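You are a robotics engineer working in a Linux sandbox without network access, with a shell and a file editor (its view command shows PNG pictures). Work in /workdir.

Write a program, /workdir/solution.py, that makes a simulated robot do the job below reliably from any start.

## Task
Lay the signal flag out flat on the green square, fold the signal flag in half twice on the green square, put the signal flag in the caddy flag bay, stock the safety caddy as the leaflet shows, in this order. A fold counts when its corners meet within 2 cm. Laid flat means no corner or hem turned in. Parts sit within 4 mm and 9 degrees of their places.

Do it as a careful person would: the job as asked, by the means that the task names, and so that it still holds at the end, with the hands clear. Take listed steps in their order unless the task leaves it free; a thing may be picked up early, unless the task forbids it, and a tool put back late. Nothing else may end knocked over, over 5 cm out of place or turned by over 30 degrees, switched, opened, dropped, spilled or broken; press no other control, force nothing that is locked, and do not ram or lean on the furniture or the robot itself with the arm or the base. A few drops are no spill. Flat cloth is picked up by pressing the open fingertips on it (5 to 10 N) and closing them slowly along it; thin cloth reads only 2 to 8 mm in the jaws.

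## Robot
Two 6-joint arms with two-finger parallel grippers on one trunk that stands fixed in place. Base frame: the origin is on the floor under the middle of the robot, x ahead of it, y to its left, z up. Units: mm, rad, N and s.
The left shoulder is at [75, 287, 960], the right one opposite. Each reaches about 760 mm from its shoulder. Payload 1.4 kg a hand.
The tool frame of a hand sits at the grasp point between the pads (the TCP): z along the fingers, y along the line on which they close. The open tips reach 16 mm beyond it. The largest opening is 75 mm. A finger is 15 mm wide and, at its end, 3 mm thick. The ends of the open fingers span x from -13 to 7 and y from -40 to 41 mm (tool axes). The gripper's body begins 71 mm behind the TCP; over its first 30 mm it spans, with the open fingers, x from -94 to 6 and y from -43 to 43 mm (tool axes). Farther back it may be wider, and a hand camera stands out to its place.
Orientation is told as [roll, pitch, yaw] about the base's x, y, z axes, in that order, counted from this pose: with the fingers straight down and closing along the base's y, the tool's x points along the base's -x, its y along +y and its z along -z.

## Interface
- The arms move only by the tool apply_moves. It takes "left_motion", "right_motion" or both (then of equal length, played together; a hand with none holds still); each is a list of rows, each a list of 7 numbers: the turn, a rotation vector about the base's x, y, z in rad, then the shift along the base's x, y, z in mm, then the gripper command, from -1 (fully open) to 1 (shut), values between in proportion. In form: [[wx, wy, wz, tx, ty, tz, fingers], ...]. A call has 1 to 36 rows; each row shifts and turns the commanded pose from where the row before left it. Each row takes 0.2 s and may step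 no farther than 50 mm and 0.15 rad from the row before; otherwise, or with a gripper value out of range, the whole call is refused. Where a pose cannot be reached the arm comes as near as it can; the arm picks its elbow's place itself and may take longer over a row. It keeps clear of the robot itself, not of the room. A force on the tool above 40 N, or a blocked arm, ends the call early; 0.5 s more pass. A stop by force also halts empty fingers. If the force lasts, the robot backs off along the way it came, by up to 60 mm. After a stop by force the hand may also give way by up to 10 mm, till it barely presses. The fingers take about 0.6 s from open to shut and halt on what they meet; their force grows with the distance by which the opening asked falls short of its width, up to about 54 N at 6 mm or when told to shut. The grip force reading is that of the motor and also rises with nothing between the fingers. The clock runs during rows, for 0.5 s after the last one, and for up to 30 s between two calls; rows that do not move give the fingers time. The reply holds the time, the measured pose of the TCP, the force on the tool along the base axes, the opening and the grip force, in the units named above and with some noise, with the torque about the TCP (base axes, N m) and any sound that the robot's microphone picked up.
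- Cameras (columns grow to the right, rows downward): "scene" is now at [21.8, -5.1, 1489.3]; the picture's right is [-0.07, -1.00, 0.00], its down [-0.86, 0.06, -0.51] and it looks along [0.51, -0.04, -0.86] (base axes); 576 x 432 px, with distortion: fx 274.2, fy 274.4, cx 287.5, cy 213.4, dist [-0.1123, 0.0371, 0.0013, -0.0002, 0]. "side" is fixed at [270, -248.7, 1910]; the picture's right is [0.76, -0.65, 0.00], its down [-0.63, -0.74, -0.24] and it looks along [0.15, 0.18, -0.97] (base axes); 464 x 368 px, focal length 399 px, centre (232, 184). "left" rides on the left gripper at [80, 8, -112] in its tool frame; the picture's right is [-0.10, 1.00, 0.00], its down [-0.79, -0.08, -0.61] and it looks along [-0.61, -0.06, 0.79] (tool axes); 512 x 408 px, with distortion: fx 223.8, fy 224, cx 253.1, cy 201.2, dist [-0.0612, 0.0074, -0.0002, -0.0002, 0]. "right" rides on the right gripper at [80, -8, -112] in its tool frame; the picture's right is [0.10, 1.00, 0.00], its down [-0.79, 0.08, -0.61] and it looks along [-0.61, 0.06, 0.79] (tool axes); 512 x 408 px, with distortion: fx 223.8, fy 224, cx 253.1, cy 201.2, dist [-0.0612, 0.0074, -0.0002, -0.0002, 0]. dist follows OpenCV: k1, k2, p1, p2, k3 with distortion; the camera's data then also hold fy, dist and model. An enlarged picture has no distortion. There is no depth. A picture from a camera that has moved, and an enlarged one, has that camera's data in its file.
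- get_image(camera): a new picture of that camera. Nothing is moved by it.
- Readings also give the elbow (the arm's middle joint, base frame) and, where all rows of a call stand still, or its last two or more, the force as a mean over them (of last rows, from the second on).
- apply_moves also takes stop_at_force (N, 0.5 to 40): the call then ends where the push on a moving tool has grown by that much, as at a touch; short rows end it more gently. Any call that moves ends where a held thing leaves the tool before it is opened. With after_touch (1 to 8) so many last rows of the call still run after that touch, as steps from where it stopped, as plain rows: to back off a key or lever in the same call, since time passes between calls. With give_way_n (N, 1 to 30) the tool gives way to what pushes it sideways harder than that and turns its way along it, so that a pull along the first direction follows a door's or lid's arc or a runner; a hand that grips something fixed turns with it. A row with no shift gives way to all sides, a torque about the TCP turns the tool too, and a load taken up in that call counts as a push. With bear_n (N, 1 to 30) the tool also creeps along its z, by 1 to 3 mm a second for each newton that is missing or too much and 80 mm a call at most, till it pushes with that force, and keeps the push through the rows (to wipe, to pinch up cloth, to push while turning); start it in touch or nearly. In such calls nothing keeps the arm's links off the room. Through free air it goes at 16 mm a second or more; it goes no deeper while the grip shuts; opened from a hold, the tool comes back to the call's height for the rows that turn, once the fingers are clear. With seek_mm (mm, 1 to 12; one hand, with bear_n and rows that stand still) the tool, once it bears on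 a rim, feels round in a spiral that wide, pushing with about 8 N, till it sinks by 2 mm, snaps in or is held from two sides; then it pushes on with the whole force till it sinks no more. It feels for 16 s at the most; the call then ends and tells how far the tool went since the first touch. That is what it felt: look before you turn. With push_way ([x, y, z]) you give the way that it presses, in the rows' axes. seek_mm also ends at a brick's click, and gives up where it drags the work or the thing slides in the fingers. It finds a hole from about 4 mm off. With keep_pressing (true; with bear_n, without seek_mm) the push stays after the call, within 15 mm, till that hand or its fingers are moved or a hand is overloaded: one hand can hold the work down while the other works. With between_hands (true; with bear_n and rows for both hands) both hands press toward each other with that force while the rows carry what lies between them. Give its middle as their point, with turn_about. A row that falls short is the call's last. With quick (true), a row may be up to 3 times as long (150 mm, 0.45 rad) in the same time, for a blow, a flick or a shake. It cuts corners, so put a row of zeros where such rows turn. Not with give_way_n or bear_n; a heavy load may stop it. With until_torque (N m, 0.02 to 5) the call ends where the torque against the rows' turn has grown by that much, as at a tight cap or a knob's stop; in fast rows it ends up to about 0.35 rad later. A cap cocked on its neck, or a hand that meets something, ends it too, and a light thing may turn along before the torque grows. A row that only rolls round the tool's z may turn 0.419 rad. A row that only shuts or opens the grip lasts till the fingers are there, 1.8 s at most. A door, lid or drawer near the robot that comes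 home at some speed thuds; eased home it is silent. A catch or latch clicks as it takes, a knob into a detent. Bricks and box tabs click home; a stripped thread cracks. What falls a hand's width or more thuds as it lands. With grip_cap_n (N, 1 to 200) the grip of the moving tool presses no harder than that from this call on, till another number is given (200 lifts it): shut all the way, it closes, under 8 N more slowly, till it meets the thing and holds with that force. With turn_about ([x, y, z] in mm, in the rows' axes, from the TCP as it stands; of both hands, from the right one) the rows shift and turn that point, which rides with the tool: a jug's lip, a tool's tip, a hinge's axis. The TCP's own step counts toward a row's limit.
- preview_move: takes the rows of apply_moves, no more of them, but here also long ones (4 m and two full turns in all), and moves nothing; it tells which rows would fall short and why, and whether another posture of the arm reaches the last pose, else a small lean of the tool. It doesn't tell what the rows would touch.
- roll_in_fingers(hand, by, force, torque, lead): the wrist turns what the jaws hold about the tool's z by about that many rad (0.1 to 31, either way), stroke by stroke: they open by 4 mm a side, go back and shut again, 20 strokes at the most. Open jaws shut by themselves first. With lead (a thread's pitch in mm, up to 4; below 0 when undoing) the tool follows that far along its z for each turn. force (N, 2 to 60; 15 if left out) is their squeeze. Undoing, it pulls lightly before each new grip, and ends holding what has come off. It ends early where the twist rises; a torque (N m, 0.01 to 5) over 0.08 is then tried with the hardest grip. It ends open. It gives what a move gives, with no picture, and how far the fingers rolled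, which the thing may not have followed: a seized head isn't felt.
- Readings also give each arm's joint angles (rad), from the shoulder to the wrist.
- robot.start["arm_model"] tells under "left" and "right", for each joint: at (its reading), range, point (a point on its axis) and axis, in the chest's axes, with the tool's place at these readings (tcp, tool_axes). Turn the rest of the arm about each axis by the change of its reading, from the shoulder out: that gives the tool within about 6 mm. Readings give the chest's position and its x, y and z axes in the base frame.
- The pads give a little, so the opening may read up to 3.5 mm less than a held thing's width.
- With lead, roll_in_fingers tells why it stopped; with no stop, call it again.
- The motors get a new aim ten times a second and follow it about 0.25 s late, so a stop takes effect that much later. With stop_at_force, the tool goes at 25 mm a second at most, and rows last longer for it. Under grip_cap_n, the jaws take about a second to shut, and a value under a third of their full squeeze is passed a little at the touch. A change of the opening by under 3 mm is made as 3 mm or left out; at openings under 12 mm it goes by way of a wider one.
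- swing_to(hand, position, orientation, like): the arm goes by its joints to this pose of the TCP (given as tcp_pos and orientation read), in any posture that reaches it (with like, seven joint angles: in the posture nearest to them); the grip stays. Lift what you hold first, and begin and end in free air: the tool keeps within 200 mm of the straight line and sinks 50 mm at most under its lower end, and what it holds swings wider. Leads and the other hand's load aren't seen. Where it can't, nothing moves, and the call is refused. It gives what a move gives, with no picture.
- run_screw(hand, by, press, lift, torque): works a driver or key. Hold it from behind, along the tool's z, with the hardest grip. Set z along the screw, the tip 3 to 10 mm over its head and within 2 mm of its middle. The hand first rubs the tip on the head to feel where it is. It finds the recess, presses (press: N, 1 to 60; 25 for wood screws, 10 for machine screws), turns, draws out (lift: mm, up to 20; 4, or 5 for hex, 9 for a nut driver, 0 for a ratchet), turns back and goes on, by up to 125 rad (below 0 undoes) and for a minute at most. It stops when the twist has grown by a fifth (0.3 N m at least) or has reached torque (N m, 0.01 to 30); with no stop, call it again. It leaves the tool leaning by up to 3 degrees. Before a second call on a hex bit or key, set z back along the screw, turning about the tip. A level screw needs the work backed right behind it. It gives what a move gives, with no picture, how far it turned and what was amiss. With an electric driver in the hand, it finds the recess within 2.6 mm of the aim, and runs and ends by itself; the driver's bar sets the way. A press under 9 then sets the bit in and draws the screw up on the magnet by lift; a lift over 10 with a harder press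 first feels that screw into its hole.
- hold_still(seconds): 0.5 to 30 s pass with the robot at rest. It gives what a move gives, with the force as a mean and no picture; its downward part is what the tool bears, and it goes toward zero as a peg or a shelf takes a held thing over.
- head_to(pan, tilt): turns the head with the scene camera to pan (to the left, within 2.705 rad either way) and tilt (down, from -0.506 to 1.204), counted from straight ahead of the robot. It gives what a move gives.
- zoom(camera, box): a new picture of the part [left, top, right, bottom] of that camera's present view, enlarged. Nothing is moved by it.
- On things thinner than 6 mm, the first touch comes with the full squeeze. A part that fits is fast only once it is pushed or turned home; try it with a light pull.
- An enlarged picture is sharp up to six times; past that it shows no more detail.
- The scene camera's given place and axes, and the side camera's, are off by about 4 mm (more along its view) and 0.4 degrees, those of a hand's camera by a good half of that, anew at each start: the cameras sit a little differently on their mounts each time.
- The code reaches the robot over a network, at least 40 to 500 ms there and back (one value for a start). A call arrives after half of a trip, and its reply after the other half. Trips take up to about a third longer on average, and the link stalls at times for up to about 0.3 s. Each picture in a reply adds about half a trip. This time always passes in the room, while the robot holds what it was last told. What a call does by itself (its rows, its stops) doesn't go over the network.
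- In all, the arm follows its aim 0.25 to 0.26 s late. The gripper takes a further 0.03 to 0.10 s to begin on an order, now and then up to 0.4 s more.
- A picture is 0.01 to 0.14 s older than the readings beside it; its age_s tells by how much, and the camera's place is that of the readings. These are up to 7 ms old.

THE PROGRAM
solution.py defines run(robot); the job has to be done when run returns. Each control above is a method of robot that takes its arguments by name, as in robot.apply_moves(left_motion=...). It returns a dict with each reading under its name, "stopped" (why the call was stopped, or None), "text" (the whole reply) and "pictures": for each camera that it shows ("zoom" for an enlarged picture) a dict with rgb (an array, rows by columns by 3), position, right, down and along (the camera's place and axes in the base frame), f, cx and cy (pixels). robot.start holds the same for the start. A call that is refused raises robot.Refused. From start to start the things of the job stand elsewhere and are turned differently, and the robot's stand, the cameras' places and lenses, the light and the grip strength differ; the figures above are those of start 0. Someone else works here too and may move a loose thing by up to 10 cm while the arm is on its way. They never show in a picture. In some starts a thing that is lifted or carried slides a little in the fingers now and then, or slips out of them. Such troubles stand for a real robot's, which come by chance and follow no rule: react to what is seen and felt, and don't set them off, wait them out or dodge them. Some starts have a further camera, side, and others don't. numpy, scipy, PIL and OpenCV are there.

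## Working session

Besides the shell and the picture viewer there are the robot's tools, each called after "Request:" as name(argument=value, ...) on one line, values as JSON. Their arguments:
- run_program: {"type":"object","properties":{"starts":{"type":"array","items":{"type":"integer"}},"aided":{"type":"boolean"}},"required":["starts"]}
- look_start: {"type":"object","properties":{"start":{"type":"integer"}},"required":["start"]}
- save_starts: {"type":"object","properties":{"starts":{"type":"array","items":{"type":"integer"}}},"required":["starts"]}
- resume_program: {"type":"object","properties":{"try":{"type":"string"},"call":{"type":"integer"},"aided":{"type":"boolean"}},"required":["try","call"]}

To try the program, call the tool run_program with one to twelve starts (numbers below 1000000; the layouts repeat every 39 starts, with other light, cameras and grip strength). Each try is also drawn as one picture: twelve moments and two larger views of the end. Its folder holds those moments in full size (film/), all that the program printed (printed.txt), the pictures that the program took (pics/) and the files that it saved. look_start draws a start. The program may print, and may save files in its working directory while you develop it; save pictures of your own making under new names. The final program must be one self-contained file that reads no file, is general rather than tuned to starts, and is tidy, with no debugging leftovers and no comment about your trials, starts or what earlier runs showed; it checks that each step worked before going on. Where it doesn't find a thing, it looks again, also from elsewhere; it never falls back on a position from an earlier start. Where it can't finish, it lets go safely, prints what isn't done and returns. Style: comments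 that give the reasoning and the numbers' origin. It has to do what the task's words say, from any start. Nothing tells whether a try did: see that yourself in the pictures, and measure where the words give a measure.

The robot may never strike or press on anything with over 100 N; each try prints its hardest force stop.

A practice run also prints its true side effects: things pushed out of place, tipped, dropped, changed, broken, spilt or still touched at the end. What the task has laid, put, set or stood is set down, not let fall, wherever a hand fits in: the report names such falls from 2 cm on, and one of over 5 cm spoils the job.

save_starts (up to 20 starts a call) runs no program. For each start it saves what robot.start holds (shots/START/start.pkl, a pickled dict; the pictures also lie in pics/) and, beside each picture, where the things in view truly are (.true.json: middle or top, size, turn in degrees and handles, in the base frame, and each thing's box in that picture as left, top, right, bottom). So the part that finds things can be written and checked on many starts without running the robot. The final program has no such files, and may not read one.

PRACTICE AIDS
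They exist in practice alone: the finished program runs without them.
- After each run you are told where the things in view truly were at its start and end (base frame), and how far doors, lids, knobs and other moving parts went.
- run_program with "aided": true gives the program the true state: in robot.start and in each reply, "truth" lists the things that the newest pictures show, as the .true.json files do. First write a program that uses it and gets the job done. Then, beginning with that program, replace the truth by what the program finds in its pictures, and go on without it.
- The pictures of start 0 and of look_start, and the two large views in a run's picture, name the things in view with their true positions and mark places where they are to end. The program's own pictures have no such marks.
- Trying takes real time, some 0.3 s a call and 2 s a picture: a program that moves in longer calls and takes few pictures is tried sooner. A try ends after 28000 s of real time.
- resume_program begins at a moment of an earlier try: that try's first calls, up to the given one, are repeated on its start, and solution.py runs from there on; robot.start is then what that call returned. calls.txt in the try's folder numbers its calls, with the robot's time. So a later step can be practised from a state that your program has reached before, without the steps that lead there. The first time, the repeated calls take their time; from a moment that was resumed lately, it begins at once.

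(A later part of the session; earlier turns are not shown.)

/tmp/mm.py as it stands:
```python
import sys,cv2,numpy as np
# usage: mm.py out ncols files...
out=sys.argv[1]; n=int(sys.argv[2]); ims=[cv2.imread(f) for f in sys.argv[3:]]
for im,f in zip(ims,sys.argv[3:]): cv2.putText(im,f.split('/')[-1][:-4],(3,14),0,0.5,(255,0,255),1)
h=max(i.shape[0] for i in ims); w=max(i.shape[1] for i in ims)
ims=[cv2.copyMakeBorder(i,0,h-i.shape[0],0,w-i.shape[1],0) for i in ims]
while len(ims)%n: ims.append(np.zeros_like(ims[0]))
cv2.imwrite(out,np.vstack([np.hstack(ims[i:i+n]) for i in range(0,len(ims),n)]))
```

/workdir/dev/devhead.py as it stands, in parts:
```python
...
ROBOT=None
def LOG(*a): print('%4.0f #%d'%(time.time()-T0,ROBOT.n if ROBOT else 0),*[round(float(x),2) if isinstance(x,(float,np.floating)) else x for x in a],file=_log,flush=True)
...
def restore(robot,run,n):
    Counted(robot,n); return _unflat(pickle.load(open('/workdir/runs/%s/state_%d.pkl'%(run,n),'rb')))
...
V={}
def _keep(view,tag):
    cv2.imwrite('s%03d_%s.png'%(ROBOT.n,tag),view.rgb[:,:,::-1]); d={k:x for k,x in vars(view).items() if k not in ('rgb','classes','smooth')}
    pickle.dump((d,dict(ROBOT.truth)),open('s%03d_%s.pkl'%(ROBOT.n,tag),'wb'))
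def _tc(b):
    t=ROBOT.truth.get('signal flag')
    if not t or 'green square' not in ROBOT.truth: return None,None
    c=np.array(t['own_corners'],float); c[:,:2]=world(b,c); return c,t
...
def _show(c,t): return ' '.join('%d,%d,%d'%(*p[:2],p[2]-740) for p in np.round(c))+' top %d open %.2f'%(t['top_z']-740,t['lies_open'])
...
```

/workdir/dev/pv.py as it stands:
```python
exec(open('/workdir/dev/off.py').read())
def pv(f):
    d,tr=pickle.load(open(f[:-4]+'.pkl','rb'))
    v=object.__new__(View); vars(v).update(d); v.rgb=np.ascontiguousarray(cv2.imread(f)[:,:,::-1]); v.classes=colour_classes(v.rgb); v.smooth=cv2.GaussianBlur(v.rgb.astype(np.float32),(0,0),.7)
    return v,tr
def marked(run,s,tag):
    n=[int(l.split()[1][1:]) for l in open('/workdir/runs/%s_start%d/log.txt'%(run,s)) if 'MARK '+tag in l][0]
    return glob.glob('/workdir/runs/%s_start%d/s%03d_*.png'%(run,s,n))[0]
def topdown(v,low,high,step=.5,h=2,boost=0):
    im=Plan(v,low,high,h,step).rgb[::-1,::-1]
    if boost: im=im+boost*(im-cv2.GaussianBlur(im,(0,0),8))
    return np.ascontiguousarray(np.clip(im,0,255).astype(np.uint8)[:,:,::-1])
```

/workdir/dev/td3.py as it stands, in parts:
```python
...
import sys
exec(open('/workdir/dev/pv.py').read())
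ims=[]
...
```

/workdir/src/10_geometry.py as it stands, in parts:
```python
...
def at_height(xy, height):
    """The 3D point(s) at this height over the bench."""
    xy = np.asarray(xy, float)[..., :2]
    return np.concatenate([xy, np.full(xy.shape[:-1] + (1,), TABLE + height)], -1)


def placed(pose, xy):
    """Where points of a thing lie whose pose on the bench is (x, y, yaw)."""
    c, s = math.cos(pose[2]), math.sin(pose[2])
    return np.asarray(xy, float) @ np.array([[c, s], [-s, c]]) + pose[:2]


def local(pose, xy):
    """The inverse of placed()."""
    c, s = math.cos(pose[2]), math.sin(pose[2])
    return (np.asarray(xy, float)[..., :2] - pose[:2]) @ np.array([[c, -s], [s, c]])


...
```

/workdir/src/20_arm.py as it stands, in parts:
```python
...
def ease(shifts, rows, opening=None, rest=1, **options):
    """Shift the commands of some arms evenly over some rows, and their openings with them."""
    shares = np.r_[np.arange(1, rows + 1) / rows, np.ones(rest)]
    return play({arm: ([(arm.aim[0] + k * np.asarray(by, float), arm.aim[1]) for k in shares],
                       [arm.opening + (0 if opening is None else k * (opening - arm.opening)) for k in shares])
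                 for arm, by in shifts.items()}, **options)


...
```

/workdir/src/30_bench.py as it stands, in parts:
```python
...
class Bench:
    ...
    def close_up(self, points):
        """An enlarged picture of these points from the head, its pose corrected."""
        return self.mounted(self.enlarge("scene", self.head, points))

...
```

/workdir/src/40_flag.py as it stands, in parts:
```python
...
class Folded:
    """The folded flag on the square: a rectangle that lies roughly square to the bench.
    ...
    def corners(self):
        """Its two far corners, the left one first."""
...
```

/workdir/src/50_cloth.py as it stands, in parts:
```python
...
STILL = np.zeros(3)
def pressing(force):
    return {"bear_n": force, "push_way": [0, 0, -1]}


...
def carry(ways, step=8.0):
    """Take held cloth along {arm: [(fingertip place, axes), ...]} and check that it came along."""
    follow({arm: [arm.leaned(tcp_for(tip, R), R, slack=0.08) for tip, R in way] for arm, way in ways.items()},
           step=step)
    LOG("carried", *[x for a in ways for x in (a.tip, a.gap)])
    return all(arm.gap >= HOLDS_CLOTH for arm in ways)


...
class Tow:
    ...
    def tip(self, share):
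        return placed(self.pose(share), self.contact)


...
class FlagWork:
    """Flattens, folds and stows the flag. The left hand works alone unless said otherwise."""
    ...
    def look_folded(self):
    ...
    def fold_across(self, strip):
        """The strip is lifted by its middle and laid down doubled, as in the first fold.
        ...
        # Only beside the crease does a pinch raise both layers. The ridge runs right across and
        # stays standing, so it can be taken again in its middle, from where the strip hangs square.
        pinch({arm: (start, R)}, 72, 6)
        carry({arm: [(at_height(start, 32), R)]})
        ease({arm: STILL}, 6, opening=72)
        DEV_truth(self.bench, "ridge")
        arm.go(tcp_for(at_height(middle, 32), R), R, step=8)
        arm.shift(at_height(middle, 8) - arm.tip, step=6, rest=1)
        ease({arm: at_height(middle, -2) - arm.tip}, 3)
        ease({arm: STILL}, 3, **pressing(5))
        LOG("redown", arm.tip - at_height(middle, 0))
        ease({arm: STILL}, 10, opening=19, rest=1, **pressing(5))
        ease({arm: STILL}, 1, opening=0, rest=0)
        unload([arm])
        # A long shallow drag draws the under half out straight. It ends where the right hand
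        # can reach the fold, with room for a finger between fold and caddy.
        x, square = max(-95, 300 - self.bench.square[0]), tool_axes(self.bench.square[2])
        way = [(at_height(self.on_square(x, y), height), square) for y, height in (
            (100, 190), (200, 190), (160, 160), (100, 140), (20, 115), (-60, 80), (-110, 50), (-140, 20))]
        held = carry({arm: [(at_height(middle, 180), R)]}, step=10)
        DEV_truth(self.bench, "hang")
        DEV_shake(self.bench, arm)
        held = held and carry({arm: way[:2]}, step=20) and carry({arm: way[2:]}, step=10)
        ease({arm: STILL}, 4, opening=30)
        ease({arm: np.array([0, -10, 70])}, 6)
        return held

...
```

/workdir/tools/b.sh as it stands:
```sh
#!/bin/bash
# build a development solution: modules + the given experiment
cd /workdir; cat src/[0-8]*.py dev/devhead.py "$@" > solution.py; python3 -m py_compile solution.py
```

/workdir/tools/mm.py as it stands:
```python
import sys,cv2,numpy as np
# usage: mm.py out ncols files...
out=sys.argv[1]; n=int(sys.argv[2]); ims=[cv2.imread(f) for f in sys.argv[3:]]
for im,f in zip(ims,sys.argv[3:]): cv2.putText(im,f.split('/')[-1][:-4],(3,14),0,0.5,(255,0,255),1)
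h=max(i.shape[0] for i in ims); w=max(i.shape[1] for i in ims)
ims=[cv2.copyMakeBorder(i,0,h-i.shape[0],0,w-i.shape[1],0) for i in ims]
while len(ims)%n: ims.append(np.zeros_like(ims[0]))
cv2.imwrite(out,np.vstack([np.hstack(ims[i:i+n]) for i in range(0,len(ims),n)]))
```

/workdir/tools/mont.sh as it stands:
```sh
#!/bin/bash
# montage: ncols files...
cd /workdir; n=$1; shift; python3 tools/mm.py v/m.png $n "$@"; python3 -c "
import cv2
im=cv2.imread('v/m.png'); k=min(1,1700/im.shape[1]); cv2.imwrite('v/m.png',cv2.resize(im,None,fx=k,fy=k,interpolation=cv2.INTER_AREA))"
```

View /workdir/v/a.png

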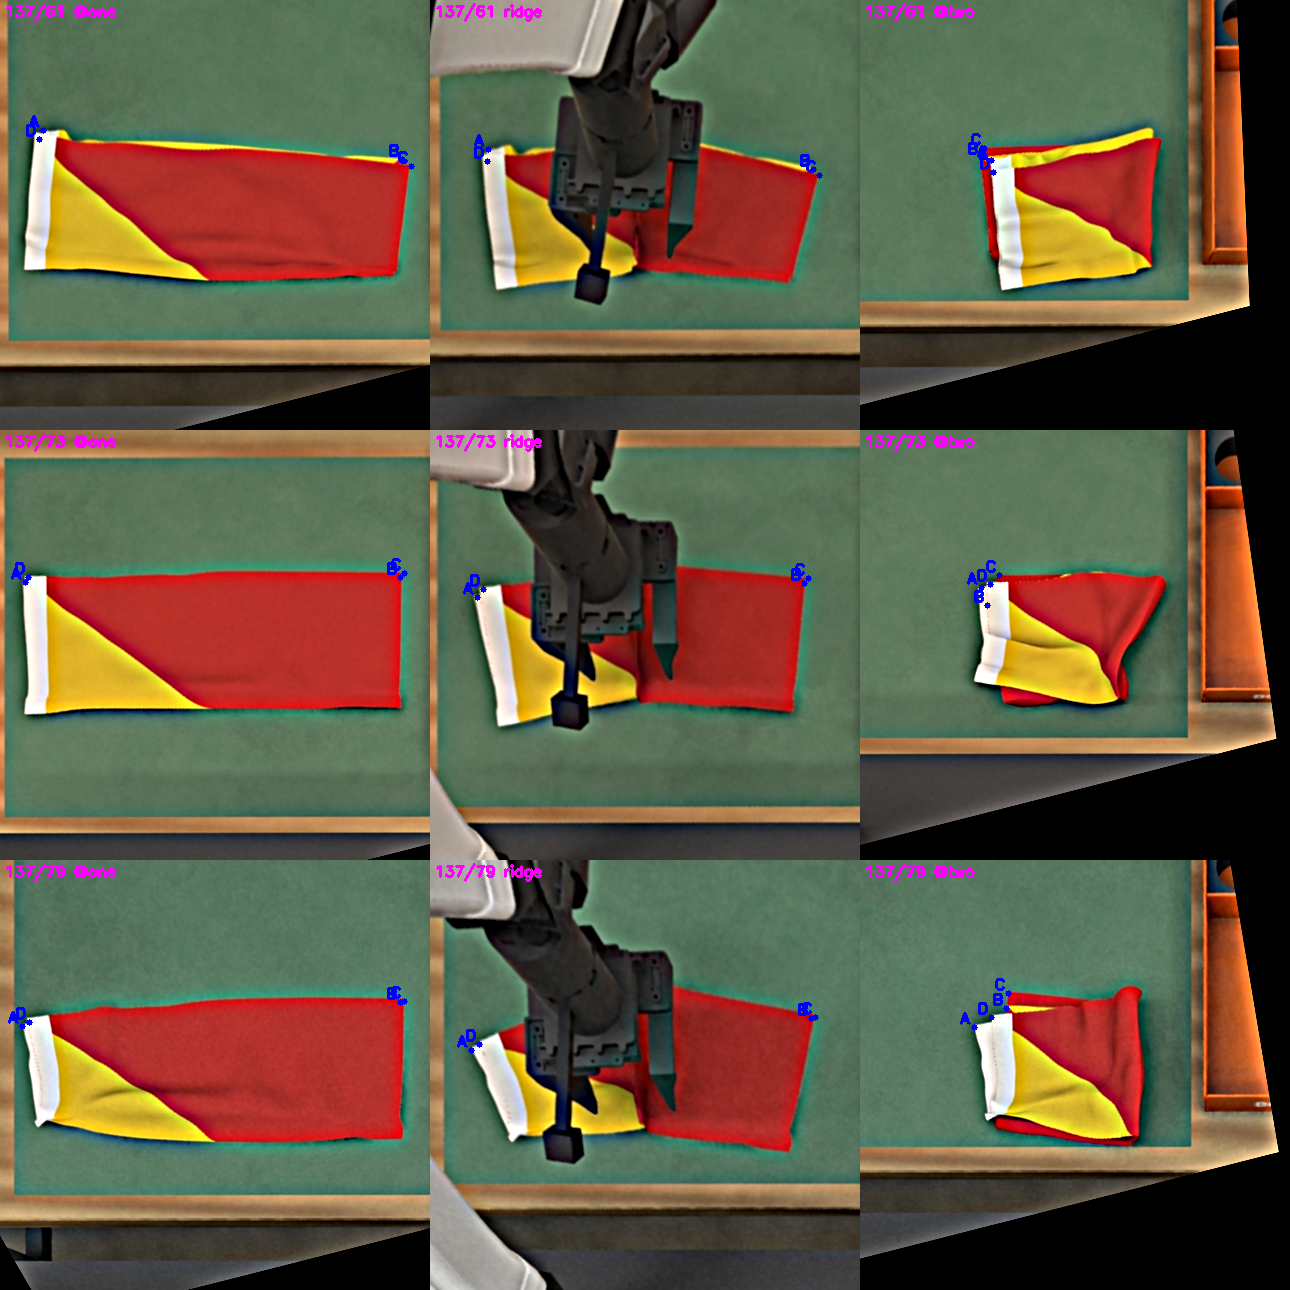

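View /workdir/v/b.png

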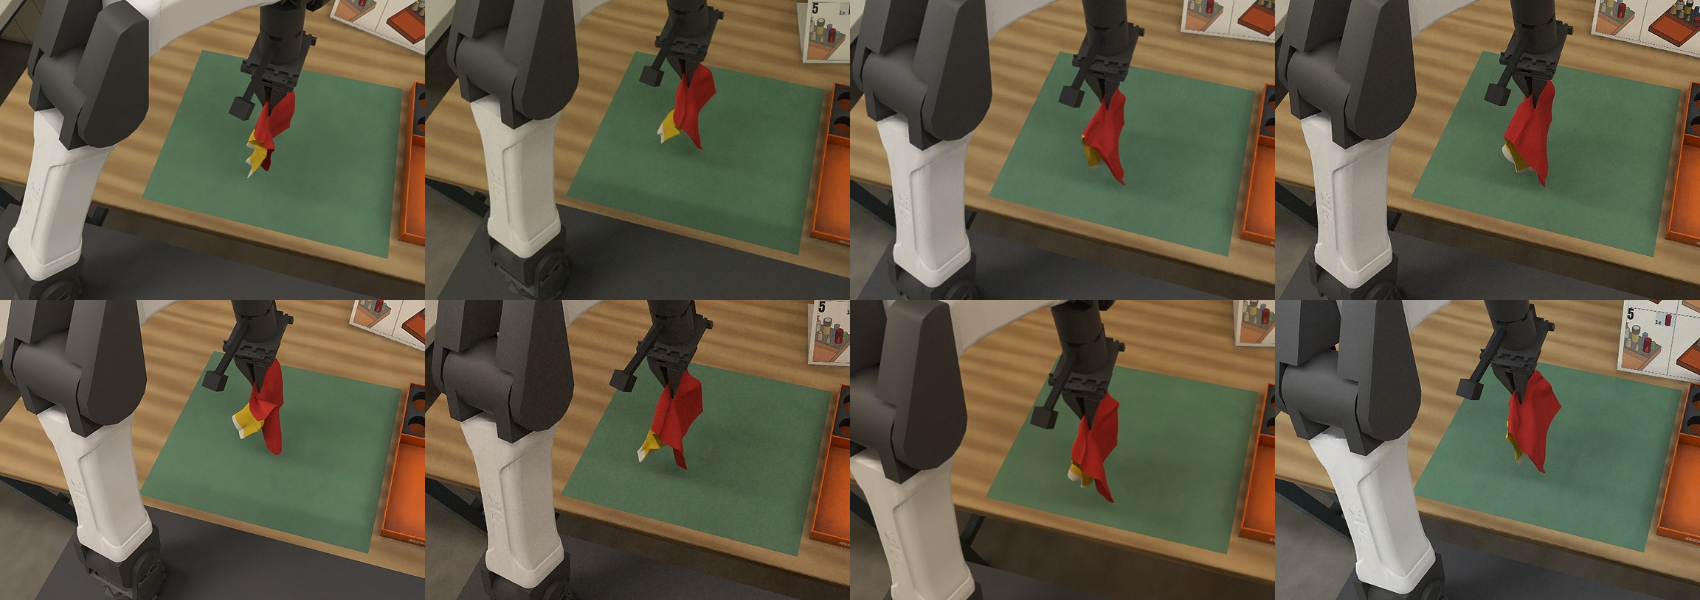

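```bash
cd /workdir; cat dev/hang.py dev/reg2.py; for r in 122 123 124 131 132 133 135 136; do echo "== $r"; python3 dev/hang.py $r 2>&1 | cut -c1-170; head -qn2 runs/${r}_start*/log.txt | grep "{" | head -1; done; cat dev/e131.py dev/e132.py dev/e135.py dev/e136.py | cut -c1-260
```

```text
import re,glob,sys,numpy as np
np.set_printoptions(precision=0,suppress=True,linewidth=200)
def C(l):
    m=re.findall(r'(-?\d+),(-?\d+),(-?\d+)',l); return np.array(m,float) if len(m)==4 else None
for d in [d for a in sys.argv[1:] for d in sorted(glob.glob('runs/%s_start*'%a))]:
    r={};on=False;last=None
    try: L=open(d+'/log.txt').read().split('\n')
    except: continue
    for l in L:
        if 'FOLDED' in l and C(l) is not None: last=C(l)
        if 'MARK one' in l: on=True; r['one']=last
        if on and '   hang' in l: r['hang']=C(l)
        if 'MARK two' in l and on: r['two']=last; break
    if len(r)<3 or any(v is None for v in r.values()): continue
    o,h,t=r['one'],r['hang'],r['two']
    if max(np.linalg.norm(o[0]-o[3]),np.linalg.norm(o[1]-o[2]))>26: continue
    print(d[5:].replace('_start','/'),'one AD',(o[0]-o[3])[:2],'BC',(o[1]-o[2])[:2],'| hang AB',h[0]-h[1],'DC',h[3]-h[2],'z',h[:,2],'| two AB',t[0]-t[1],'DC',t[3]-t[2],'AD',(t[0]-t[3])[:2],'BC',(t[1]-t[2])[:2])
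import re,glob,sys,numpy as np,math
np.set_printoptions(precision=1,suppress=True,linewidth=200)
def C(l):
    m=re.findall(r'(-?\d+),(-?\d+),(-?\d+)',l); return np.array(m,float) if len(m)==4 else None
def A(l): return [np.array(x.split(),float) for x in re.findall(r'\[([-\d. ]*?)\]',l)]
rows=[]
for run in sys.argv[1:]:
  for d in sorted(glob.glob('runs/%s_start*'%run),key=lambda s:int(s.split('start')[1])):
    L=open(d+'/log.txt').read().split('\n'); r={}; on=False; downs=[]; car=[]
    for l in L:
        if 'FOLDED' in l and C(l) is not None: last=C(l); pose=A(l)[0]
        if 'MARK one' in l: on=True; r['one']=last; r['pose']=pose
        if on:
            for t in ('ridge','regrip','hang'):
                if '   '+t in l: r[t]=C(l)
            if ' spots' in l: r['spots']=A(l)
            if ' down' in l: downs.append(A(l)[0])
        if 'MARK two' in l: r['two']=last; r['pose2']=pose; break
    if 'two' not in r or 'spots' not in r: continue
    o,t=r['one'],r['two']
    if max(np.linalg.norm(o[0]-o[3]),np.linalg.norm(o[1]-o[2]))>32: continue
    s,m=r['spots'][:2]; yaw=math.atan2(*(m-s)[::-1]); u=np.array([math.cos(yaw),math.sin(yaw)]); v=np.array([-u[1],u[0]])
    f=lambda c,i,j,w:(c[i,:2]-c[j,:2])@w
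    pred=[f(o,0,1,u),f(o,3,2,u),((o[0,:2]+o[1,:2])-2*m)@v,((o[3,:2]+o[2,:2])-2*m)@v]
    got=[t[0,0]-t[1,0],t[3,0]-t[2,0],t[0,1]-t[1,1],t[3,1]-t[2,1]]
    ex=[]
    for k in ('ridge','regrip'):
        if r.get(k) is not None: dd=r[k]-o; ex+=[dd[:,0],dd[:,1]]
    print(d[5:].replace('_start','/'),'yaw %.1f'%math.degrees(yaw),'pred',np.array(pred),'got',np.array(got),'diff',np.array(got)-pred,*ex[:2],*ex[-2:])
    rows.append(pred+got)
R=np.array(rows); print('mean diff',(R[:,4:]-R[:,:4]).mean(0),'sd',(R[:,4:]-R[:,:4]).std(0),'sd got',R[:,4:].std(0),[np.polyfit(R[:,i],R[:,4+i],1) for i in range(4)])
== 122
122/0 one AD [ 0. 14.] BC [4. 5.] | hang AB [-25.  46. -34.] DC [-27.  48. -21.] z [ 0. 34. 40. 19.] | two AB [-21.  43.   0.] DC [-30.  33.   4.] AD [-4. 17.] BC [-13.  
122/1 one AD [15. -2.] BC [-2.  3.] | hang AB [ 6. -2. 18.] DC [-20.  43.  15.] z [33. 15. 20. 35.] | two AB [ 13. -11.  -1.] DC [-17.  -3.   4.] AD [15. -2.] BC [-15.   
122/2 one AD [20.  1.] BC [4. 1.] | hang AB [-8. 11.  5.] DC [-41.  56.  14.] z [53. 48. 57. 71.] | two AB [ 3. -6.  2.] DC [-33.  -4.   2.] AD [22.  8.] BC [-14.  10.]
122/3 one AD [ 3. 20.] BC [3. 6.] | hang AB [-2.  0.  3.] DC [-13.  23.  26.] z [41. 38. 41. 67.] | two AB [ 8. -3.  0.] DC [ -3. -25.   5.] AD [-1. 25.] BC [-12.   3.]
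122/5 one AD [-12.  18.] BC [2. 4.] | hang AB [ 7. 10. 25.] DC [ 3. 37. 48.] z [29.  4.  7. 55.] | two AB [ 11. -22.  -6.] DC [  6. -39.   2.] AD [-12.  23.] BC [-17.   6
122/6 one AD [-11.  10.] BC [5. 9.] | hang AB [-6.  7. -8.] DC [-11.  68.   6.] z [51. 59. 67. 73.] | two AB [ 4. 11.  5.] DC [-6.  9. 11.] AD [-15.  16.] BC [-25.  14.]
122/7 one AD [23. -5.] BC [17.  1.] | hang AB [-2. 22.  5.] DC [-22.  33.  -6.] z [71. 66. 72. 66.] | two AB [ 7. -6.  0.] DC [-11.   6.   7.] AD [23. -6.] BC [5. 6.]
122/9 one AD [-7.  6.] BC [6. 5.] | hang AB [ 5. 13. 14.] DC [-14.  51.  20.] z [24. 10. 21. 41.] | two AB [25.  3.  7.] DC [-12. -12.  14.] AD [ 5. 13.] BC [-32.  -2.]
== 123
== 124
== 131
== 132
132/1 one AD [-2. 12.] BC [6. 7.] | hang AB [-21.  17.  -6.] DC [-24.  40.  13.] z [51. 57. 61. 74.] | two AB [-12.   5.  16.] DC [-21.  -2.  15.] AD [-4. 15.] BC [-13.  
132/11 one AD [-4. 12.] BC [13. 17.] | hang AB [-4. -1.  8.] DC [-37.  64.  14.] z [52. 44. 52. 66.] | two AB [-10.  -1. -13.] DC [-40.   2.   5.] AD [ 3. 11.] BC [-27.  
132/4 one AD [6. 4.] BC [0. 2.] | hang AB [-10.  21.  -3.] DC [-1. 38. 15.] z [56. 59. 57. 72.] | two AB [-4.  9.  0.] DC [-19.  11.   2.] AD [3. 8.] BC [-12.  10.]
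132/5 one AD [-15.   5.] BC [ 5. 13.] | hang AB [-14.  23.   2.] DC [-14.  57.  18.] z [47. 45. 42. 60.] | two AB [-19.   4.  15.] DC [-28.  -4.  18.] AD [-3.  5.] BC [-1
132/6 one AD [-12.  18.] BC [13. 16.] | hang AB [ -4.   1. -13.] DC [-6. 45. 12.] z [45. 58. 55. 67.] | two AB [ 7. 18.  0.] DC [ 6. -4.  5.] AD [-1. 23.] BC [-2.  1.]
132/7 one AD [6. 7.] BC [12.  8.] | hang AB [  5.  26. -12.] DC [-3. 60. 12.] z [53. 65. 65. 77.] | two AB [ 2. 17. -1.] DC [ 0. -3.  3.] AD [ 2. 20.] BC [0. 0.]
132/8 one AD [7. 9.] BC [6. 3.] | hang AB [12.  7.  7.] DC [-4. 41. 12.] z [59. 52. 57. 69.] | two AB [19. -4. -2.] DC [-5. -3.  9.] AD [8. 9.] BC [-16.  10.]
132/9 one AD [2. 2.] BC [4. 6.] | hang AB [12. 18.  8.] DC [ 1. 37. 14.] z [55. 47. 45. 59.] | two AB [16. -3.  3.] DC [-1.  3.  7.] AD [13. -4.] BC [-4.  2.]
== 133
== 135
== 136
def run(robot):
    n=start_number(robot); b=right_only(robot); R=b.right; LOG('start',n); mark(b,'ready')
    s=Stock(b); names=list(SHAPES)
    if n%2==1: V['drops']={names[(n//2)%8]:[.2,.5,.8][n%3],names[(n//2+3)%8]:[.6,.9,.3][n%3]}
    for name in SHAPES:
        try: s.stock(name); mark(s,name)
        except Failed as e:
            LOG('FAILED',e); t=ROBOT.truth.get(name); LOG('truth',t)
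            if s.holds: break
            s.seated.append(name); s.loose.pop(name,None)
    b.park(R); b.overview()
def parts(robot,n):
    b=right_only(robot); R=b.right; LOG('start',n); mark(b,'ready')
    s=Stock(b); names=list(SHAPES); V['limit']=480
    V['drops']={names[n%8]:[.2,.5,.8][n%3]}
    for name in SHAPES:
        try: s.stock(name); mark(s,name)
        except Failed as e:
            LOG('FAILED',e); t=ROBOT.truth.get(name); LOG('truth',t)
            if s.holds: break
            s.seated.append(name); s.loose.pop(name,None)
    b.park(R); b.overview()
def run(robot):
    n=start_number(robot)
    try:
        if n>12: return parts(robot,n)
        b=start_up(robot); LOG('start',n); mark(b,'ready')
        V.update(fly=9,press=1,bias=5,bite=32,depth=0,limit=480)
        cloth_all(b)
    except SystemExit: LOG('LIMIT')
_carry=carry
def carry(ways,step=8.0):
    if len(ways)==2 and V.get('slip'):
        side,k,z=V.pop('slip'); arm=[a for a in ways if a.side==side][0]
        if k==0: _carry({a:[(at_height(w[0][0],z),w[0][1])] for a,w in ways.items()})
        else: _carry({a:w[:k] for a,w in ways.items()}); ways={a:w[k-1:] for a,w in ways.items()}
        arm.fingers(14,rows=1,rest=2); arm.fingers(0,rows=1,rest=1); LOG('SLIPPED',side,k)
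    return _carry(ways,step)
def run(robot):
    n=start_number(robot)
    try:
        b=Bench(Counted(robot)); get_ready(b); LOG('start',n); mark(b,'ready')
        V.update(inset=[34,44][n//2%2],bite=30,ahead=14,lean=[34,48][n%2],limit=640,slip={23:('left',0,45),28:('right',0,70),30:('left',3,0)}.get(n))
        slip=V['slip']; LOG(V); w=FlagWork(b)
        try:
            w.put_away(w.fold_again(w.fold_once())); mark(b,'stowed')
        except Failed as e: LOG('FAILED',e)
        if slip or time.time()-T0>1850: return
        s=Stock(b); b.park(b.left)
        try:
            for name in SHAPES: s.stock(name); mark(s,name)
        except Failed as e: LOG('FAILED',e)
        b.park(b.right); b.overview()
    except SystemExit: LOG('LIMIT')
def DEV_both():
    c=np.array(ROBOT.truth['signal flag']['own_corners']); ok=min(c[0,2],c[3,2])>765 or V.get('mock'); LOG('both',ok); return ok
def DEV_look(b,arm,tag):
    if arm is b.left and not V.get('mock'): snap_hand(b,arm,'h'+tag)
def DEV_close(b,arm,tag):
    v=b.close_up(at_height(arm.tip[:2]+np.array([[-110,-110],[-110,70],[90,70],[90,-110]]),0)); _keep(v,tag); c,t=_tc(b); LOG('  ',tag,_show(c,t),'tip',arm.tip-[0,0,740])
def run(robot):
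    n=start_number(robot)
    try:
        b=Bench(Counted(robot)); get_ready(b); LOG('start',n); mark(b,'ready')
        V.update(inset=[28,40][n//4%2],bite=[33,43][n%2],ahead=10,lean=[50,25][n//2%2],over=[5,0,5][n%3],limit=330)
        LOG(V); w=FlagWork(b)
        try:
            flag=w.lay_flat(); mark(b,'flat')
            if not w.fold_lengthwise(flag): LOG('FAILED slip'); return
            strip=w.look_folded(); mark(b,'one')
            for k in range(2):
                held=w.fold_across(strip); strip=w.look_folded()
                if held: break
                V.update(bite=52,over=8); LOG('RETRY')
            mark(b,'two')
            if held and time.time()-T0<1450:
                V.update(over=0,mock=1); w.stow(strip); w.in_bay()
        except Failed as e: LOG('FAILED',e)
    except SystemExit: LOG('LIMIT')
```

```bash
cd /workdir && sed -n '/MARK flat/,$p' runs/137_start75/log.txt | cut -c1-200; ls runs/137_start75/s*.png | tail -12; ls runs/137_start75/pics | tail -8; tools/mont.sh 3 $(ls runs/137_start75/s*.png | tail -6)
```

```text
 605 #140 MARK flat
 605 #140 spots [440.48 350.47] [431.4    8.58]
 622 #146 down [0.36 0.09 1.01] [-1.99 -0.27  7.77] [-0.33 -0.51 -5.35] [0.24 0.44 7.01]
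 655 #149 STOPPED stopped in row 6 (right hand): the held thing left the tool; the commanded pose is now the measured one
 655 #149 pinched 0.0 0.3
 669 #155 down [-0.85 -1.3   0.35] [-2.32  0.36 10.2 ] [-0.21  0.65 -5.39] [0.08 0.05 6.06]
 751 #158 pinched 1.7 1.7
 754 #159    pinched 337,367,0 322,-7,0 541,-16,0 544,362,0 top 24 open 0.72 Bw 374 Cw 377
 767 #160 STOPPED stopped in row 3 (right hand): the held thing left the tool; the commanded pose is now the measured one
 767 #160 carried [441.12 350.55 773.38] 1.7 [431.06  10.34 764.95] 0.0
 769 #161    up 340,372,0 321,-1,0 547,-10,0 536,368,3 top 37 open 0.72 Bw 373 Cw 377
 774 #162 carried [439.98 349.53 753.27] 1.7 [431.75   9.64 755.07] 0.0
 775 #163    lowered 339,372,0 320,-3,0 547,-12,0 540,366,0 top 18 open 0.73 Bw 375 Cw 377
 791 #169 FOLDED [437. 178.  -2.] [227. 368.] 339,372,0 320,-3,0 546,-13,0 546,365,0 top 16 open 0.73 {'AD': 207, 'BC': 226, 'AB': 376, 'DC': 378, 'AC': 438, 'BD': 432}
 791 #169 spread_out -1 dict_values([array([-112.57,  115.19]), array([-107.77,  105.05])]) 82.2
 811 #175 down [ 0.52  0.68 -4.74] [-0.56 -0.72  2.84] [-1.12  1.24  1.98] [-0.96 -1.19  6.45]
 826 #176 glided [ 1.84 -2.15 -4.08] [3.  1.9 5.8] [1.32 0.41 2.12] [ 2.5 -0.1  3.6]
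 826 #176 spacing 2.04 0.0
 842 #177 glided [ 2.17 -3.14 -4.03] [2.7 2.5 5.9] [3.59 0.54 2.28] [ 3.5 -1.1  5.1]
 842 #177 spacing 1.63 -1.63
 858 #182 FOLDED [369. 180.  -3.] [229. 368.] 260,370,0 242,-4,0 472,-18,0 486,359,0 top 15 open 0.78 {'AD': 226, 'BC': 230, 'AB': 374, 'DC': 377, 'AC': 443, 'BD': 437}
 858 #182 spread_out 1 dict_values([array([-107.05,  113.49]), array([-118.74,  110.49])]) 104.46
 879 #188 down [ 0.99  1.03 -3.92] [0.41 0.13 5.4 ] [-1.7   0.09  1.17] [ 0.51 -0.8   7.11]
 891 #189 glided [-7.68  6.18 -2.44] [1.4 1.8 8.8] [-4.38  0.28  0.85] [-4.6 -0.1  4.9]
 891 #189 spacing -4.75 0.0
 904 #190 glided [-7.07  5.85 -1.13] [1.4 2.7 6. ] [-4.22  0.55  0.47] [-5.4  0.3  5.5]
 904 #190 spacing -0.37 3.8
 916 #191 glided [-4.13  7.53 -0.6 ] [0.9 1.2 7.4] [-12.43   1.58   1.28] [ 1.2 -0.8  8.2]
 916 #191 spacing -1.1 4.1
 939 #201 FAILED Failed('the flag was not found') 
runs/137_start75/s083_spread.png
runs/137_start75/s093_spread.png
runs/137_start75/s104_hung.png
runs/137_start75/s113_back.png
runs/137_start75/s118_spread.png
runs/137_start75/s129_spread.png
runs/137_start75/s140_spread.png
runs/137_start75/s159_pinched.png
runs/137_start75/s161_up.png
runs/137_start75/s163_lowered.png
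runs/137_start75/s169_folded.png
runs/137_start75/s182_folded.png
232_scene.json
232_scene.png
235_scene.json
235_scene.png
238_scene.json
238_scene.png
239_scene.json
239_scene.png
```

View /workdir/v/m.png

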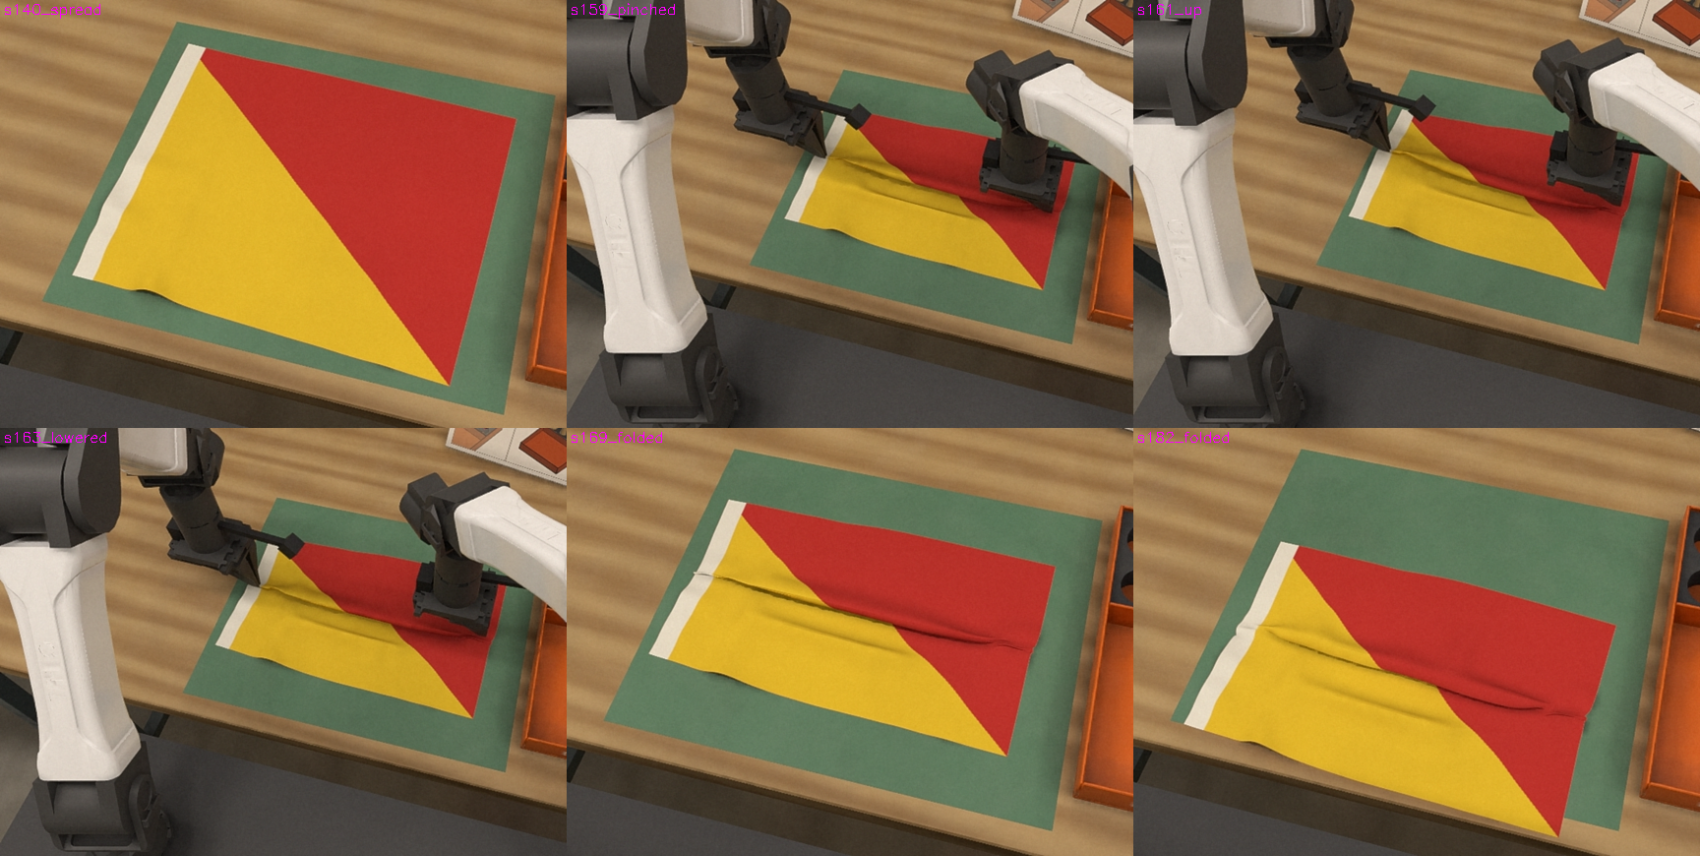

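```bash
cd /workdir && cp src/50_cloth.py dev/old50e.py && python3 - <<'E'
s=open('src/50_cloth.py').read()
a=s.index("        # A long shallow drag draws the under half out straight.")
b=s.index("        ease({arm: STILL}, 4, opening=30)\n        ease({arm: np.array([0, -10, 70])}, 6)")
s=s[:a]+'''        # Along the strip (toward the hoist) and height.
        x = local(line, middle)[0]
        way = [(at_height(placed(line, (x, y)), height), R) for y, height in V['way']]
        held = DEV_stages(self.bench, arm, way)
'''+s[b:]
s=s.replace('''        ease({arm: at_height(middle, -2) - arm.tip}, 3)
        ease({arm: STILL}, 3, **pressing(5))
        LOG("redown", arm.tip - at_height(middle, 0))
        ease({arm: STILL}, 10, opening=19, rest=1, **pressing(5))
''','''        if V['deep']:
            ease({arm: at_height(middle, -2) - arm.tip}, 3)
            ease({arm: STILL}, 3, **pressing(5))
            LOG("redown", arm.tip - at_height(middle, 0))
            ease({arm: STILL}, 10, opening=19, rest=1, **pressing(5))
        else:
            ease({arm: at_height(middle, 5) - arm.tip}, 3)
            LOG("redown", arm.tip - at_height(middle, 0))
            ease({arm: STILL}, 6, opening=19, rest=0)
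''')
open('src/50_cloth.py','w').write(s)
E
cat >> dev/devhead.py <<'E'
def DEV_near(b,arm,tag):
    if not ROBOT.truth: return
    v=b.close_up(at_height(arm.tip[:2]+np.array([[-100,-150],[-100,200],[100,200],[100,-150]]),0)); _keep(v,tag); c,t=_tc(b); LOG('  ',tag,_show(c,t),'tip',np.round(arm.tip-[0,0,740]),arm.gap)
def DEV_stages(b,arm,way):
    a=0
    for k in V.get('cuts',[])+[len(way)]:
        if not carry({arm:way[a:k]},step=10): return False
        if k<len(way) or V.get('cuts'): DEV_near(b,arm,'way%d'%k)
        a=k
    return True
E
cat > dev/e138.py <<'E'
def run(robot):
    b=restore(robot,'137_start79',168); w=FlagWork(b)
    V.update(bias=6,skew=0,far=4,deep=1,way=[(20,40),(80,48),(150,50),(100,58),(20,66),(-60,70),(-110,52),(-148,20)],cuts=[3,5,6])
    w.seen=w.look_folded(); w.fold_across(w.seen); w.look_folded()
E
tools/b.sh dev/e138.py; grep -n "MARK one" runs/137_start79/log.txt; sed -n 165,170p runs/137_start79/calls.txt | cut -c1-120; sed -n '/^def follow/,/^def ease/p' src/20_arm.py
```

```text
80: 819 #168 MARK one
165 393.2 s apply_moves
166 400.3 s apply_moves
167 400.6 s get_image
168 401.1 s zoom
169 405.7 s apply_moves
170 407.3 s apply_moves
def follow(ways, step=40.0, openings=None, rest=0, **options):
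    """Take arms together through equally many true poses, at most step mm a row, leaning a
    tool where it would be out of reach; then stand still for some rows."""
    at, rows = {arm: arm.aimed for arm in ways}, []
    for poses in zip(*ways.values()):
        goal = dict(zip(ways, poses))
        rows += [{arm: arm.calibration.reading(*arm.leaned(*row[arm], slack=0.07)) for arm in ways}
                 for row in divide(at, goal, step)]
        at = goal
    rows += rows[-1:] * rest
    return play({arm: ([row[arm] for row in rows], [(openings or {}).get(arm, arm.opening)] * len(rows))
                 for arm in ways}, longest=min(49.0, 1.5 * step), **options)
```

Request:
resume_program(try="137_start79", call=168, aided=true)

```text
start 79: the program ran to its end; ended at 471 s after 33 calls; force stops 0; side effects: none; picture: runs/138_start79/film.png
truly, at the start (base frame, mm): signal flag middle [489.0, 249.0, 743.0], its own corners [[344.0, 408.0, 740.0], [324.0, 111.0, 740.0], [559.0, 306.0, 741.0], [649.0, 409.0, 740.0]], 73% lying open; green square top [435.0, 265.0, 740.0], turned -90.0 degrees; caddy flag bay top [387.0, -85.0, 744.0], turned -90.0 degrees; signal horn middle [485.0, -509.0, 804.0], turned 178.0 degrees; flashlight middle [275.0, -406.0, 797.0], turned 103.0 degrees; spare plug tube middle [461.0, -387.0, 790.0], turned 80.0 degrees; shear pin tube middle [460.0, -247.0, 775.0], turned -164.0 degrees; large bung middle [327.0, -320.0, 782.0], turned -122.0 degrees; medium bung middle [579.0, -302.0, 776.0], turned 136.0 degrees; small bung middle [466.0, -294.0, 770.0], turned 91.0 degrees; patch tub middle [374.0, -451.0, 778.0], turned 118.0 degrees; safety caddy middle [450.0, -85.0, 760.0], turned -90.0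 degrees
truly, at the end (base frame, mm): signal flag middle [379.0, 160.0, 748.0], its own corners [[412.0, 260.0, 745.0], [438.0, 225.0, 740.0], [445.0, 195.0, 741.0], [431.0, 230.0, 766.0]], 20% lying open; green square top [435.0, 265.0, 740.0], turned -90.0 degrees; caddy flag bay top [387.0, -85.0, 744.0], turned -90.0 degrees; signal horn middle [485.0, -509.0, 804.0], turned 178.0 degrees; flashlight middle [275.0, -406.0, 797.0], turned 103.0 degrees; spare plug tube middle [461.0, -387.0, 790.0], turned 80.0 degrees; shear pin tube middle [460.0, -247.0, 775.0], turned -164.0 degrees; large bung middle [327.0, -320.0, 782.0], turned -122.0 degrees; medium bung middle [579.0, -302.0, 776.0], turned 136.0 degrees; small bung middle [466.0, -294.0, 770.0], turned 91.0 degrees; patch tub middle [374.0, -451.0, 778.0], turned 118.0 degrees
```

```bash
cd /workdir; cut -c1-200 runs/138_start79/log.txt; tools/mont.sh 3 $(ls runs/138_start79/s*.png | tail -6)
```

```text
 720 #170 FOLDED [382. 273.   1.] [144. 373.] 427,475,0 451,97,0 452,93,1 431,468,4 top 18 open 0.46 {'AD': 9, 'BC': 4, 'AB': 379, 'DC': 376, 'AC': 383, 'BD': 372}
 720 #170 spots [323.15 282.26] [383.98 284.88] [437.72 470.6 ] [454.02  92.49]
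 739 #175 down [ 0.74 -0.85  0.41] [-0.31  1.37  6.92]
 776 #178 pinched 2.2
 781 #179 carried [324.92 281.58 771.81] 2.2
 794 #181    ridge 391,456,0 423,109,0 424,105,1 398,448,4 top 39 open 0.39 Bw 204 Cw 206
 813 #185 redown [-2.89  0.28 -0.03]
 906 #189 carried [379.41 429.07 792.79] 2.2
 909 #190    way3 423,425,0 443,310,0 449,309,1 434,410,0 top 98 open 0.17 tip [379. 429.  53.] 2.2
 933 #191 carried [384.73 301.42 807.42] 2.2
 936 #192    way5 411,408,0 442,294,0 445,288,1 423,387,2 top 112 open 0.13 tip [385. 301.  67.] 2.2
 951 #193 carried [387.81 221.45 811.31] 2.2
 953 #194    way6 412,328,0 444,257,0 449,247,1 429,307,14 top 116 open 0.12 tip [388. 221.  71.] 2.2
 970 #195 carried [388.33 132.51 763.63] 2.2
 972 #196    way8 416,259,14 439,229,0 446,197,0 434,228,30 top 67 open 0.15 tip [388. 133.  24.] 2.2
1004 #201 FOLDED [386. 161.   7.] [146. 162.] 413,259,5 439,224,0 446,194,1 432,229,26 top 39 open 0.20 {'AD': 41, 'BC': 31, 'AB': 44, 'DC': 45, 'AC': 73, 'BD': 27}
```

View /workdir/v/m.png

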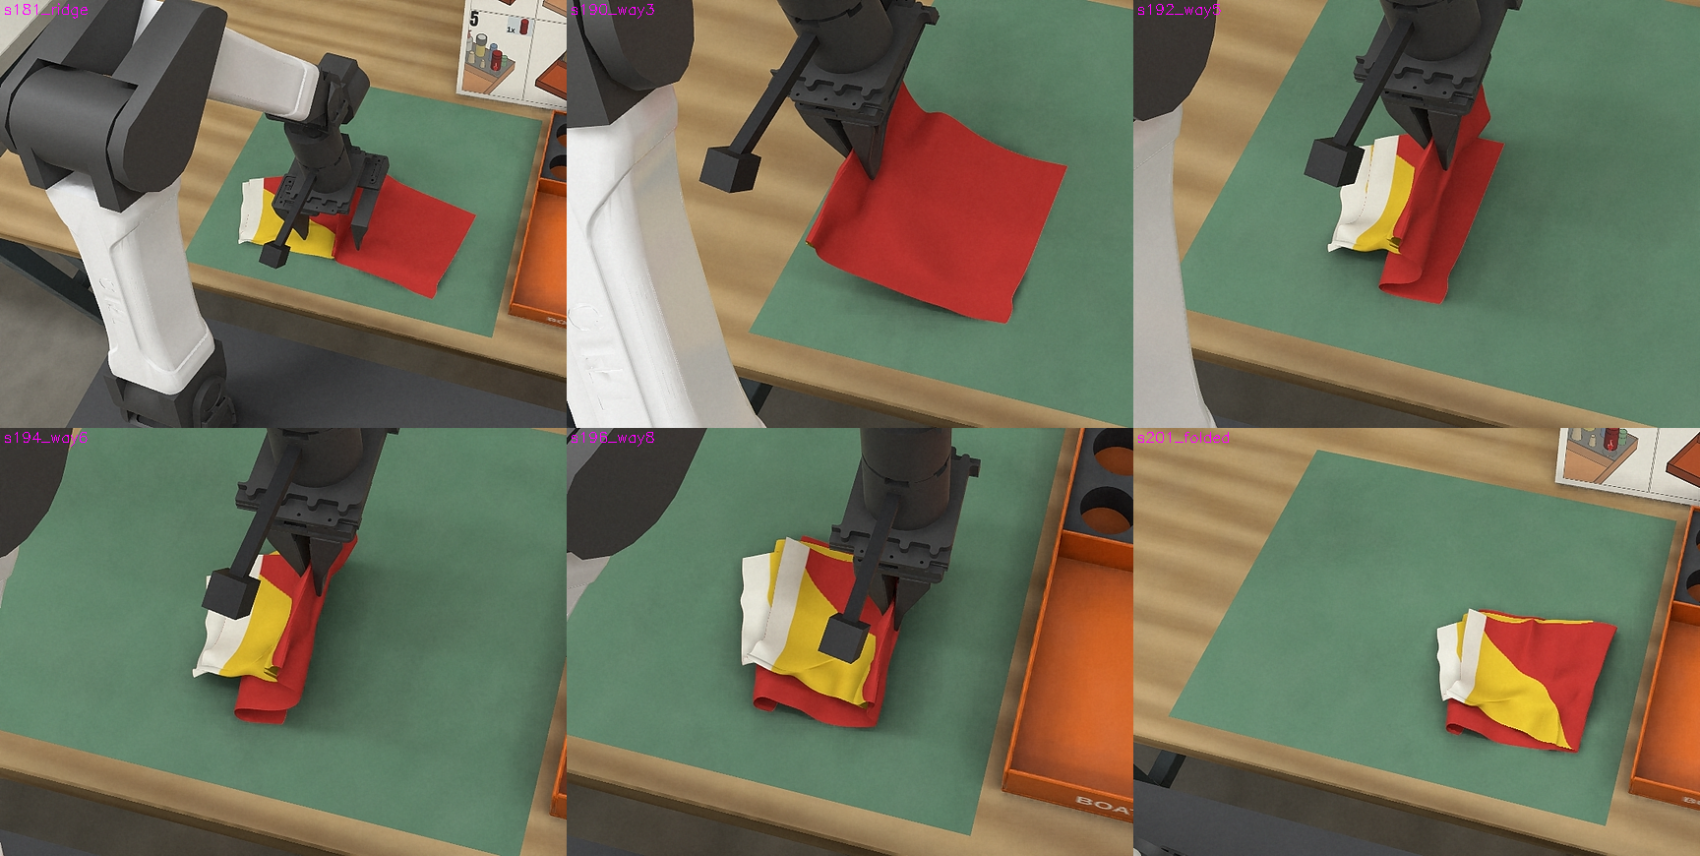

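```bash
cd /workdir && cp dev/old50e.py src/50_cloth.py && cat dev/off.py | head -20 && cat > dev/reg3.py <<'E'
import sys,re
exec(open('/workdir/dev/pv.py').read())
def C(l):
    m=re.findall(r'(-?\d+),(-?\d+),(-?\d+)',l); return np.array(m,float) if len(m)==4 else None
def A(l): return [np.array(x.split(),float) for x in re.findall(r'\[([-\d. ]*?)\]',l)]
out=[]
for run in sys.argv[1:]:
  for d in sorted(glob.glob('runs/%s_start*'%run),key=lambda s:int(s.split('start')[1])):
    L=open(d+'/log.txt').read().split('\n'); r={}; on=False
    for l in L:
        if 'FOLDED' in l and C(l) is not None: last=C(l); pose=A(l)[0]
        if 'MARK one' in l: on=True; r['one']=last; r['pose']=pose
        if on:
            for t in ('ridge','hang'):
                if '   '+t in l: r[t]=C(l)
            if ' spots' in l: r['spots']=A(l)
        if 'MARK two' in l: r['two']=last; r['pose2']=pose; break
    if 'two' not in r or 'spots' not in r or 'hang' not in r: continue
    o=r['one']
    if max(np.linalg.norm(o[0]-o[3]),np.linalg.norm(o[1]-o[2]))>26: continue
    v,tr=pv(marked(run,int(d.split('start')[1]),'one')); p=r['pose']
    f=Folded(v,p[:2]-[130,230],p[:2]+[130,230])
    s,m=r['spots'][:2]; H,F=r['spots'][2:4] if len(r['spots'])>3 else f.corners(); 
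    r.update(name=d[5:].replace('_start','/'),f=f,s=s,m=m,H=H,F=F); out.append(r)
pickle.dump([{**r,'f':vars(r['f'])} for r in out],open('/tmp/f2.pkl','wb'))
for r in out: print(r['name'],r['spots'])
E
python3 dev/reg3.py 122 123 124 132 133 137 2>&1 | tail -40; grep -n "line = \|start, middle" dev/old50*.py | cut -c1-220
```

```text
"offline helpers"
import glob,json,pickle,sys,os
exec(''.join(open(f).read() for f in sorted(glob.glob('/workdir/src/[0-8]*.py'))))
np.set_printoptions(precision=1,suppress=True,linewidth=190)
def LOG(*a): print(*a)
def load(png):
    j=json.load(open(png[:-4]+'.json')); j['rgb']=cv2.imread(png)[:,:,::-1]; return View(j)
def truth(png): return {t['name']:t for t in (lambda j:j if isinstance(j,list) else j.get('things',j))(json.load(open(png[:-4]+'.true.json')))}
PAL=np.array([[0,0,0],[150,110,60],[255,128,0],[0,160,0],[60,60,60],[255,0,0],[255,255,0],[255,255,255],[0,0,255]],np.uint8)
122/0 [array([381.9, 233.3]), array([432.3, 236.8])]
122/1 [array([349.1, 285.8]), array([394.6, 289.3])]
122/2 [array([325.2,  81.5]), array([370.6,  83.4])]
122/3 [array([326.5, 183.6]), array([383.7, 189.3])]
122/5 [array([384.4, 174.8]), array([428.3, 176.2])]
122/6 [array([346.9, 125.4]), array([396. , 128.1])]
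122/7 [array([400.7,  59.9]), array([448.1,  61.7])]
122/9 [array([353.4, 231.7]), array([403.6, 232.3])]
132/1 [array([334.7, 263.8]), array([390.7, 265.8])]
132/4 [array([330.6, 221.7]), array([378.4, 224. ])]
132/5 [array([391.2, 168.3]), array([444.2, 169.1])]
132/6 [array([353.3, 113.8]), array([400.8, 115.8])]
132/7 [array([407. ,  73.3]), array([454.7,  74.3])]
132/8 [array([345.3, 275.2]), array([400.4, 277.1])]
132/9 [array([349.1, 217.2]), array([398.9, 215.3])]
132/11 [array([329.4, 172.5]), array([380.9, 173.9])]
137/61 [array([329.1,  86.3]), array([379. ,  82.3]), array([463.1, 257.9]), array([ 435.4, -116.6])]
137/66 [array([323.5, 189.2]), array([390.8, 189.7]), array([444.4, 373.1]), array([449.9,  -4.6])]
137/68 [array([324. , 180.5]), array([389.5, 181.9]), array([435. , 366.7]), array([444.9, -12.9])]
137/70 [array([322.9, 184.8]), array([389.9, 185.7]), array([443.2, 367.1]), array([450.4,  -6.3])]
137/71 [array([326.6, 134.4]), array([379. , 131.8]), array([457.7, 310.3]), array([441.1, -65.9])]
137/73 [array([327.3, 232.1]), array([378.2, 232.7]), array([444. , 416.8]), array([450.7,  38.1])]
137/74 [array([340.1, 244. ]), array([406.6, 239.6]), array([470.9, 410.7]), array([449.1,  49.3])]
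137/76 [array([318.9, 283.3]), array([389.9, 281.5]), array([455.4, 462.3]), array([448.2,  85.6])]
137/77 [array([326.2, 233.1]), array([378. , 233.5]), array([445.7, 415.4]), array([450.4,  40.5])]
137/78 [array([330.6, 232.9]), array([381. , 236.7]), array([435. , 425.3]), array([465.4,  46.3])]
137/79 [array([323.5, 282.8]), array([392.2, 285.5]), array([436.9, 470.6]), array([454. ,  92.6])]
dev/old50.py:334:        start, middle = placed(strip.pose, [(near + 15, y), ((near + far) / 2 - 3, y)])
dev/old50.py:335:        LOG("spots", start, middle)
dev/old50e.py:360:        line = np.r_[(hoist + fly) / 2, heading(hoist - fly) - math.pi / 2 + V['skew']]
dev/old50e.py:363:        start, middle = placed(line, [(near + 15, V['bias']), ((near + far) / 2 + V['far'], V['bias'])])
dev/old50e.py:365:        LOG("spots", start, middle, hoist, fly)
```

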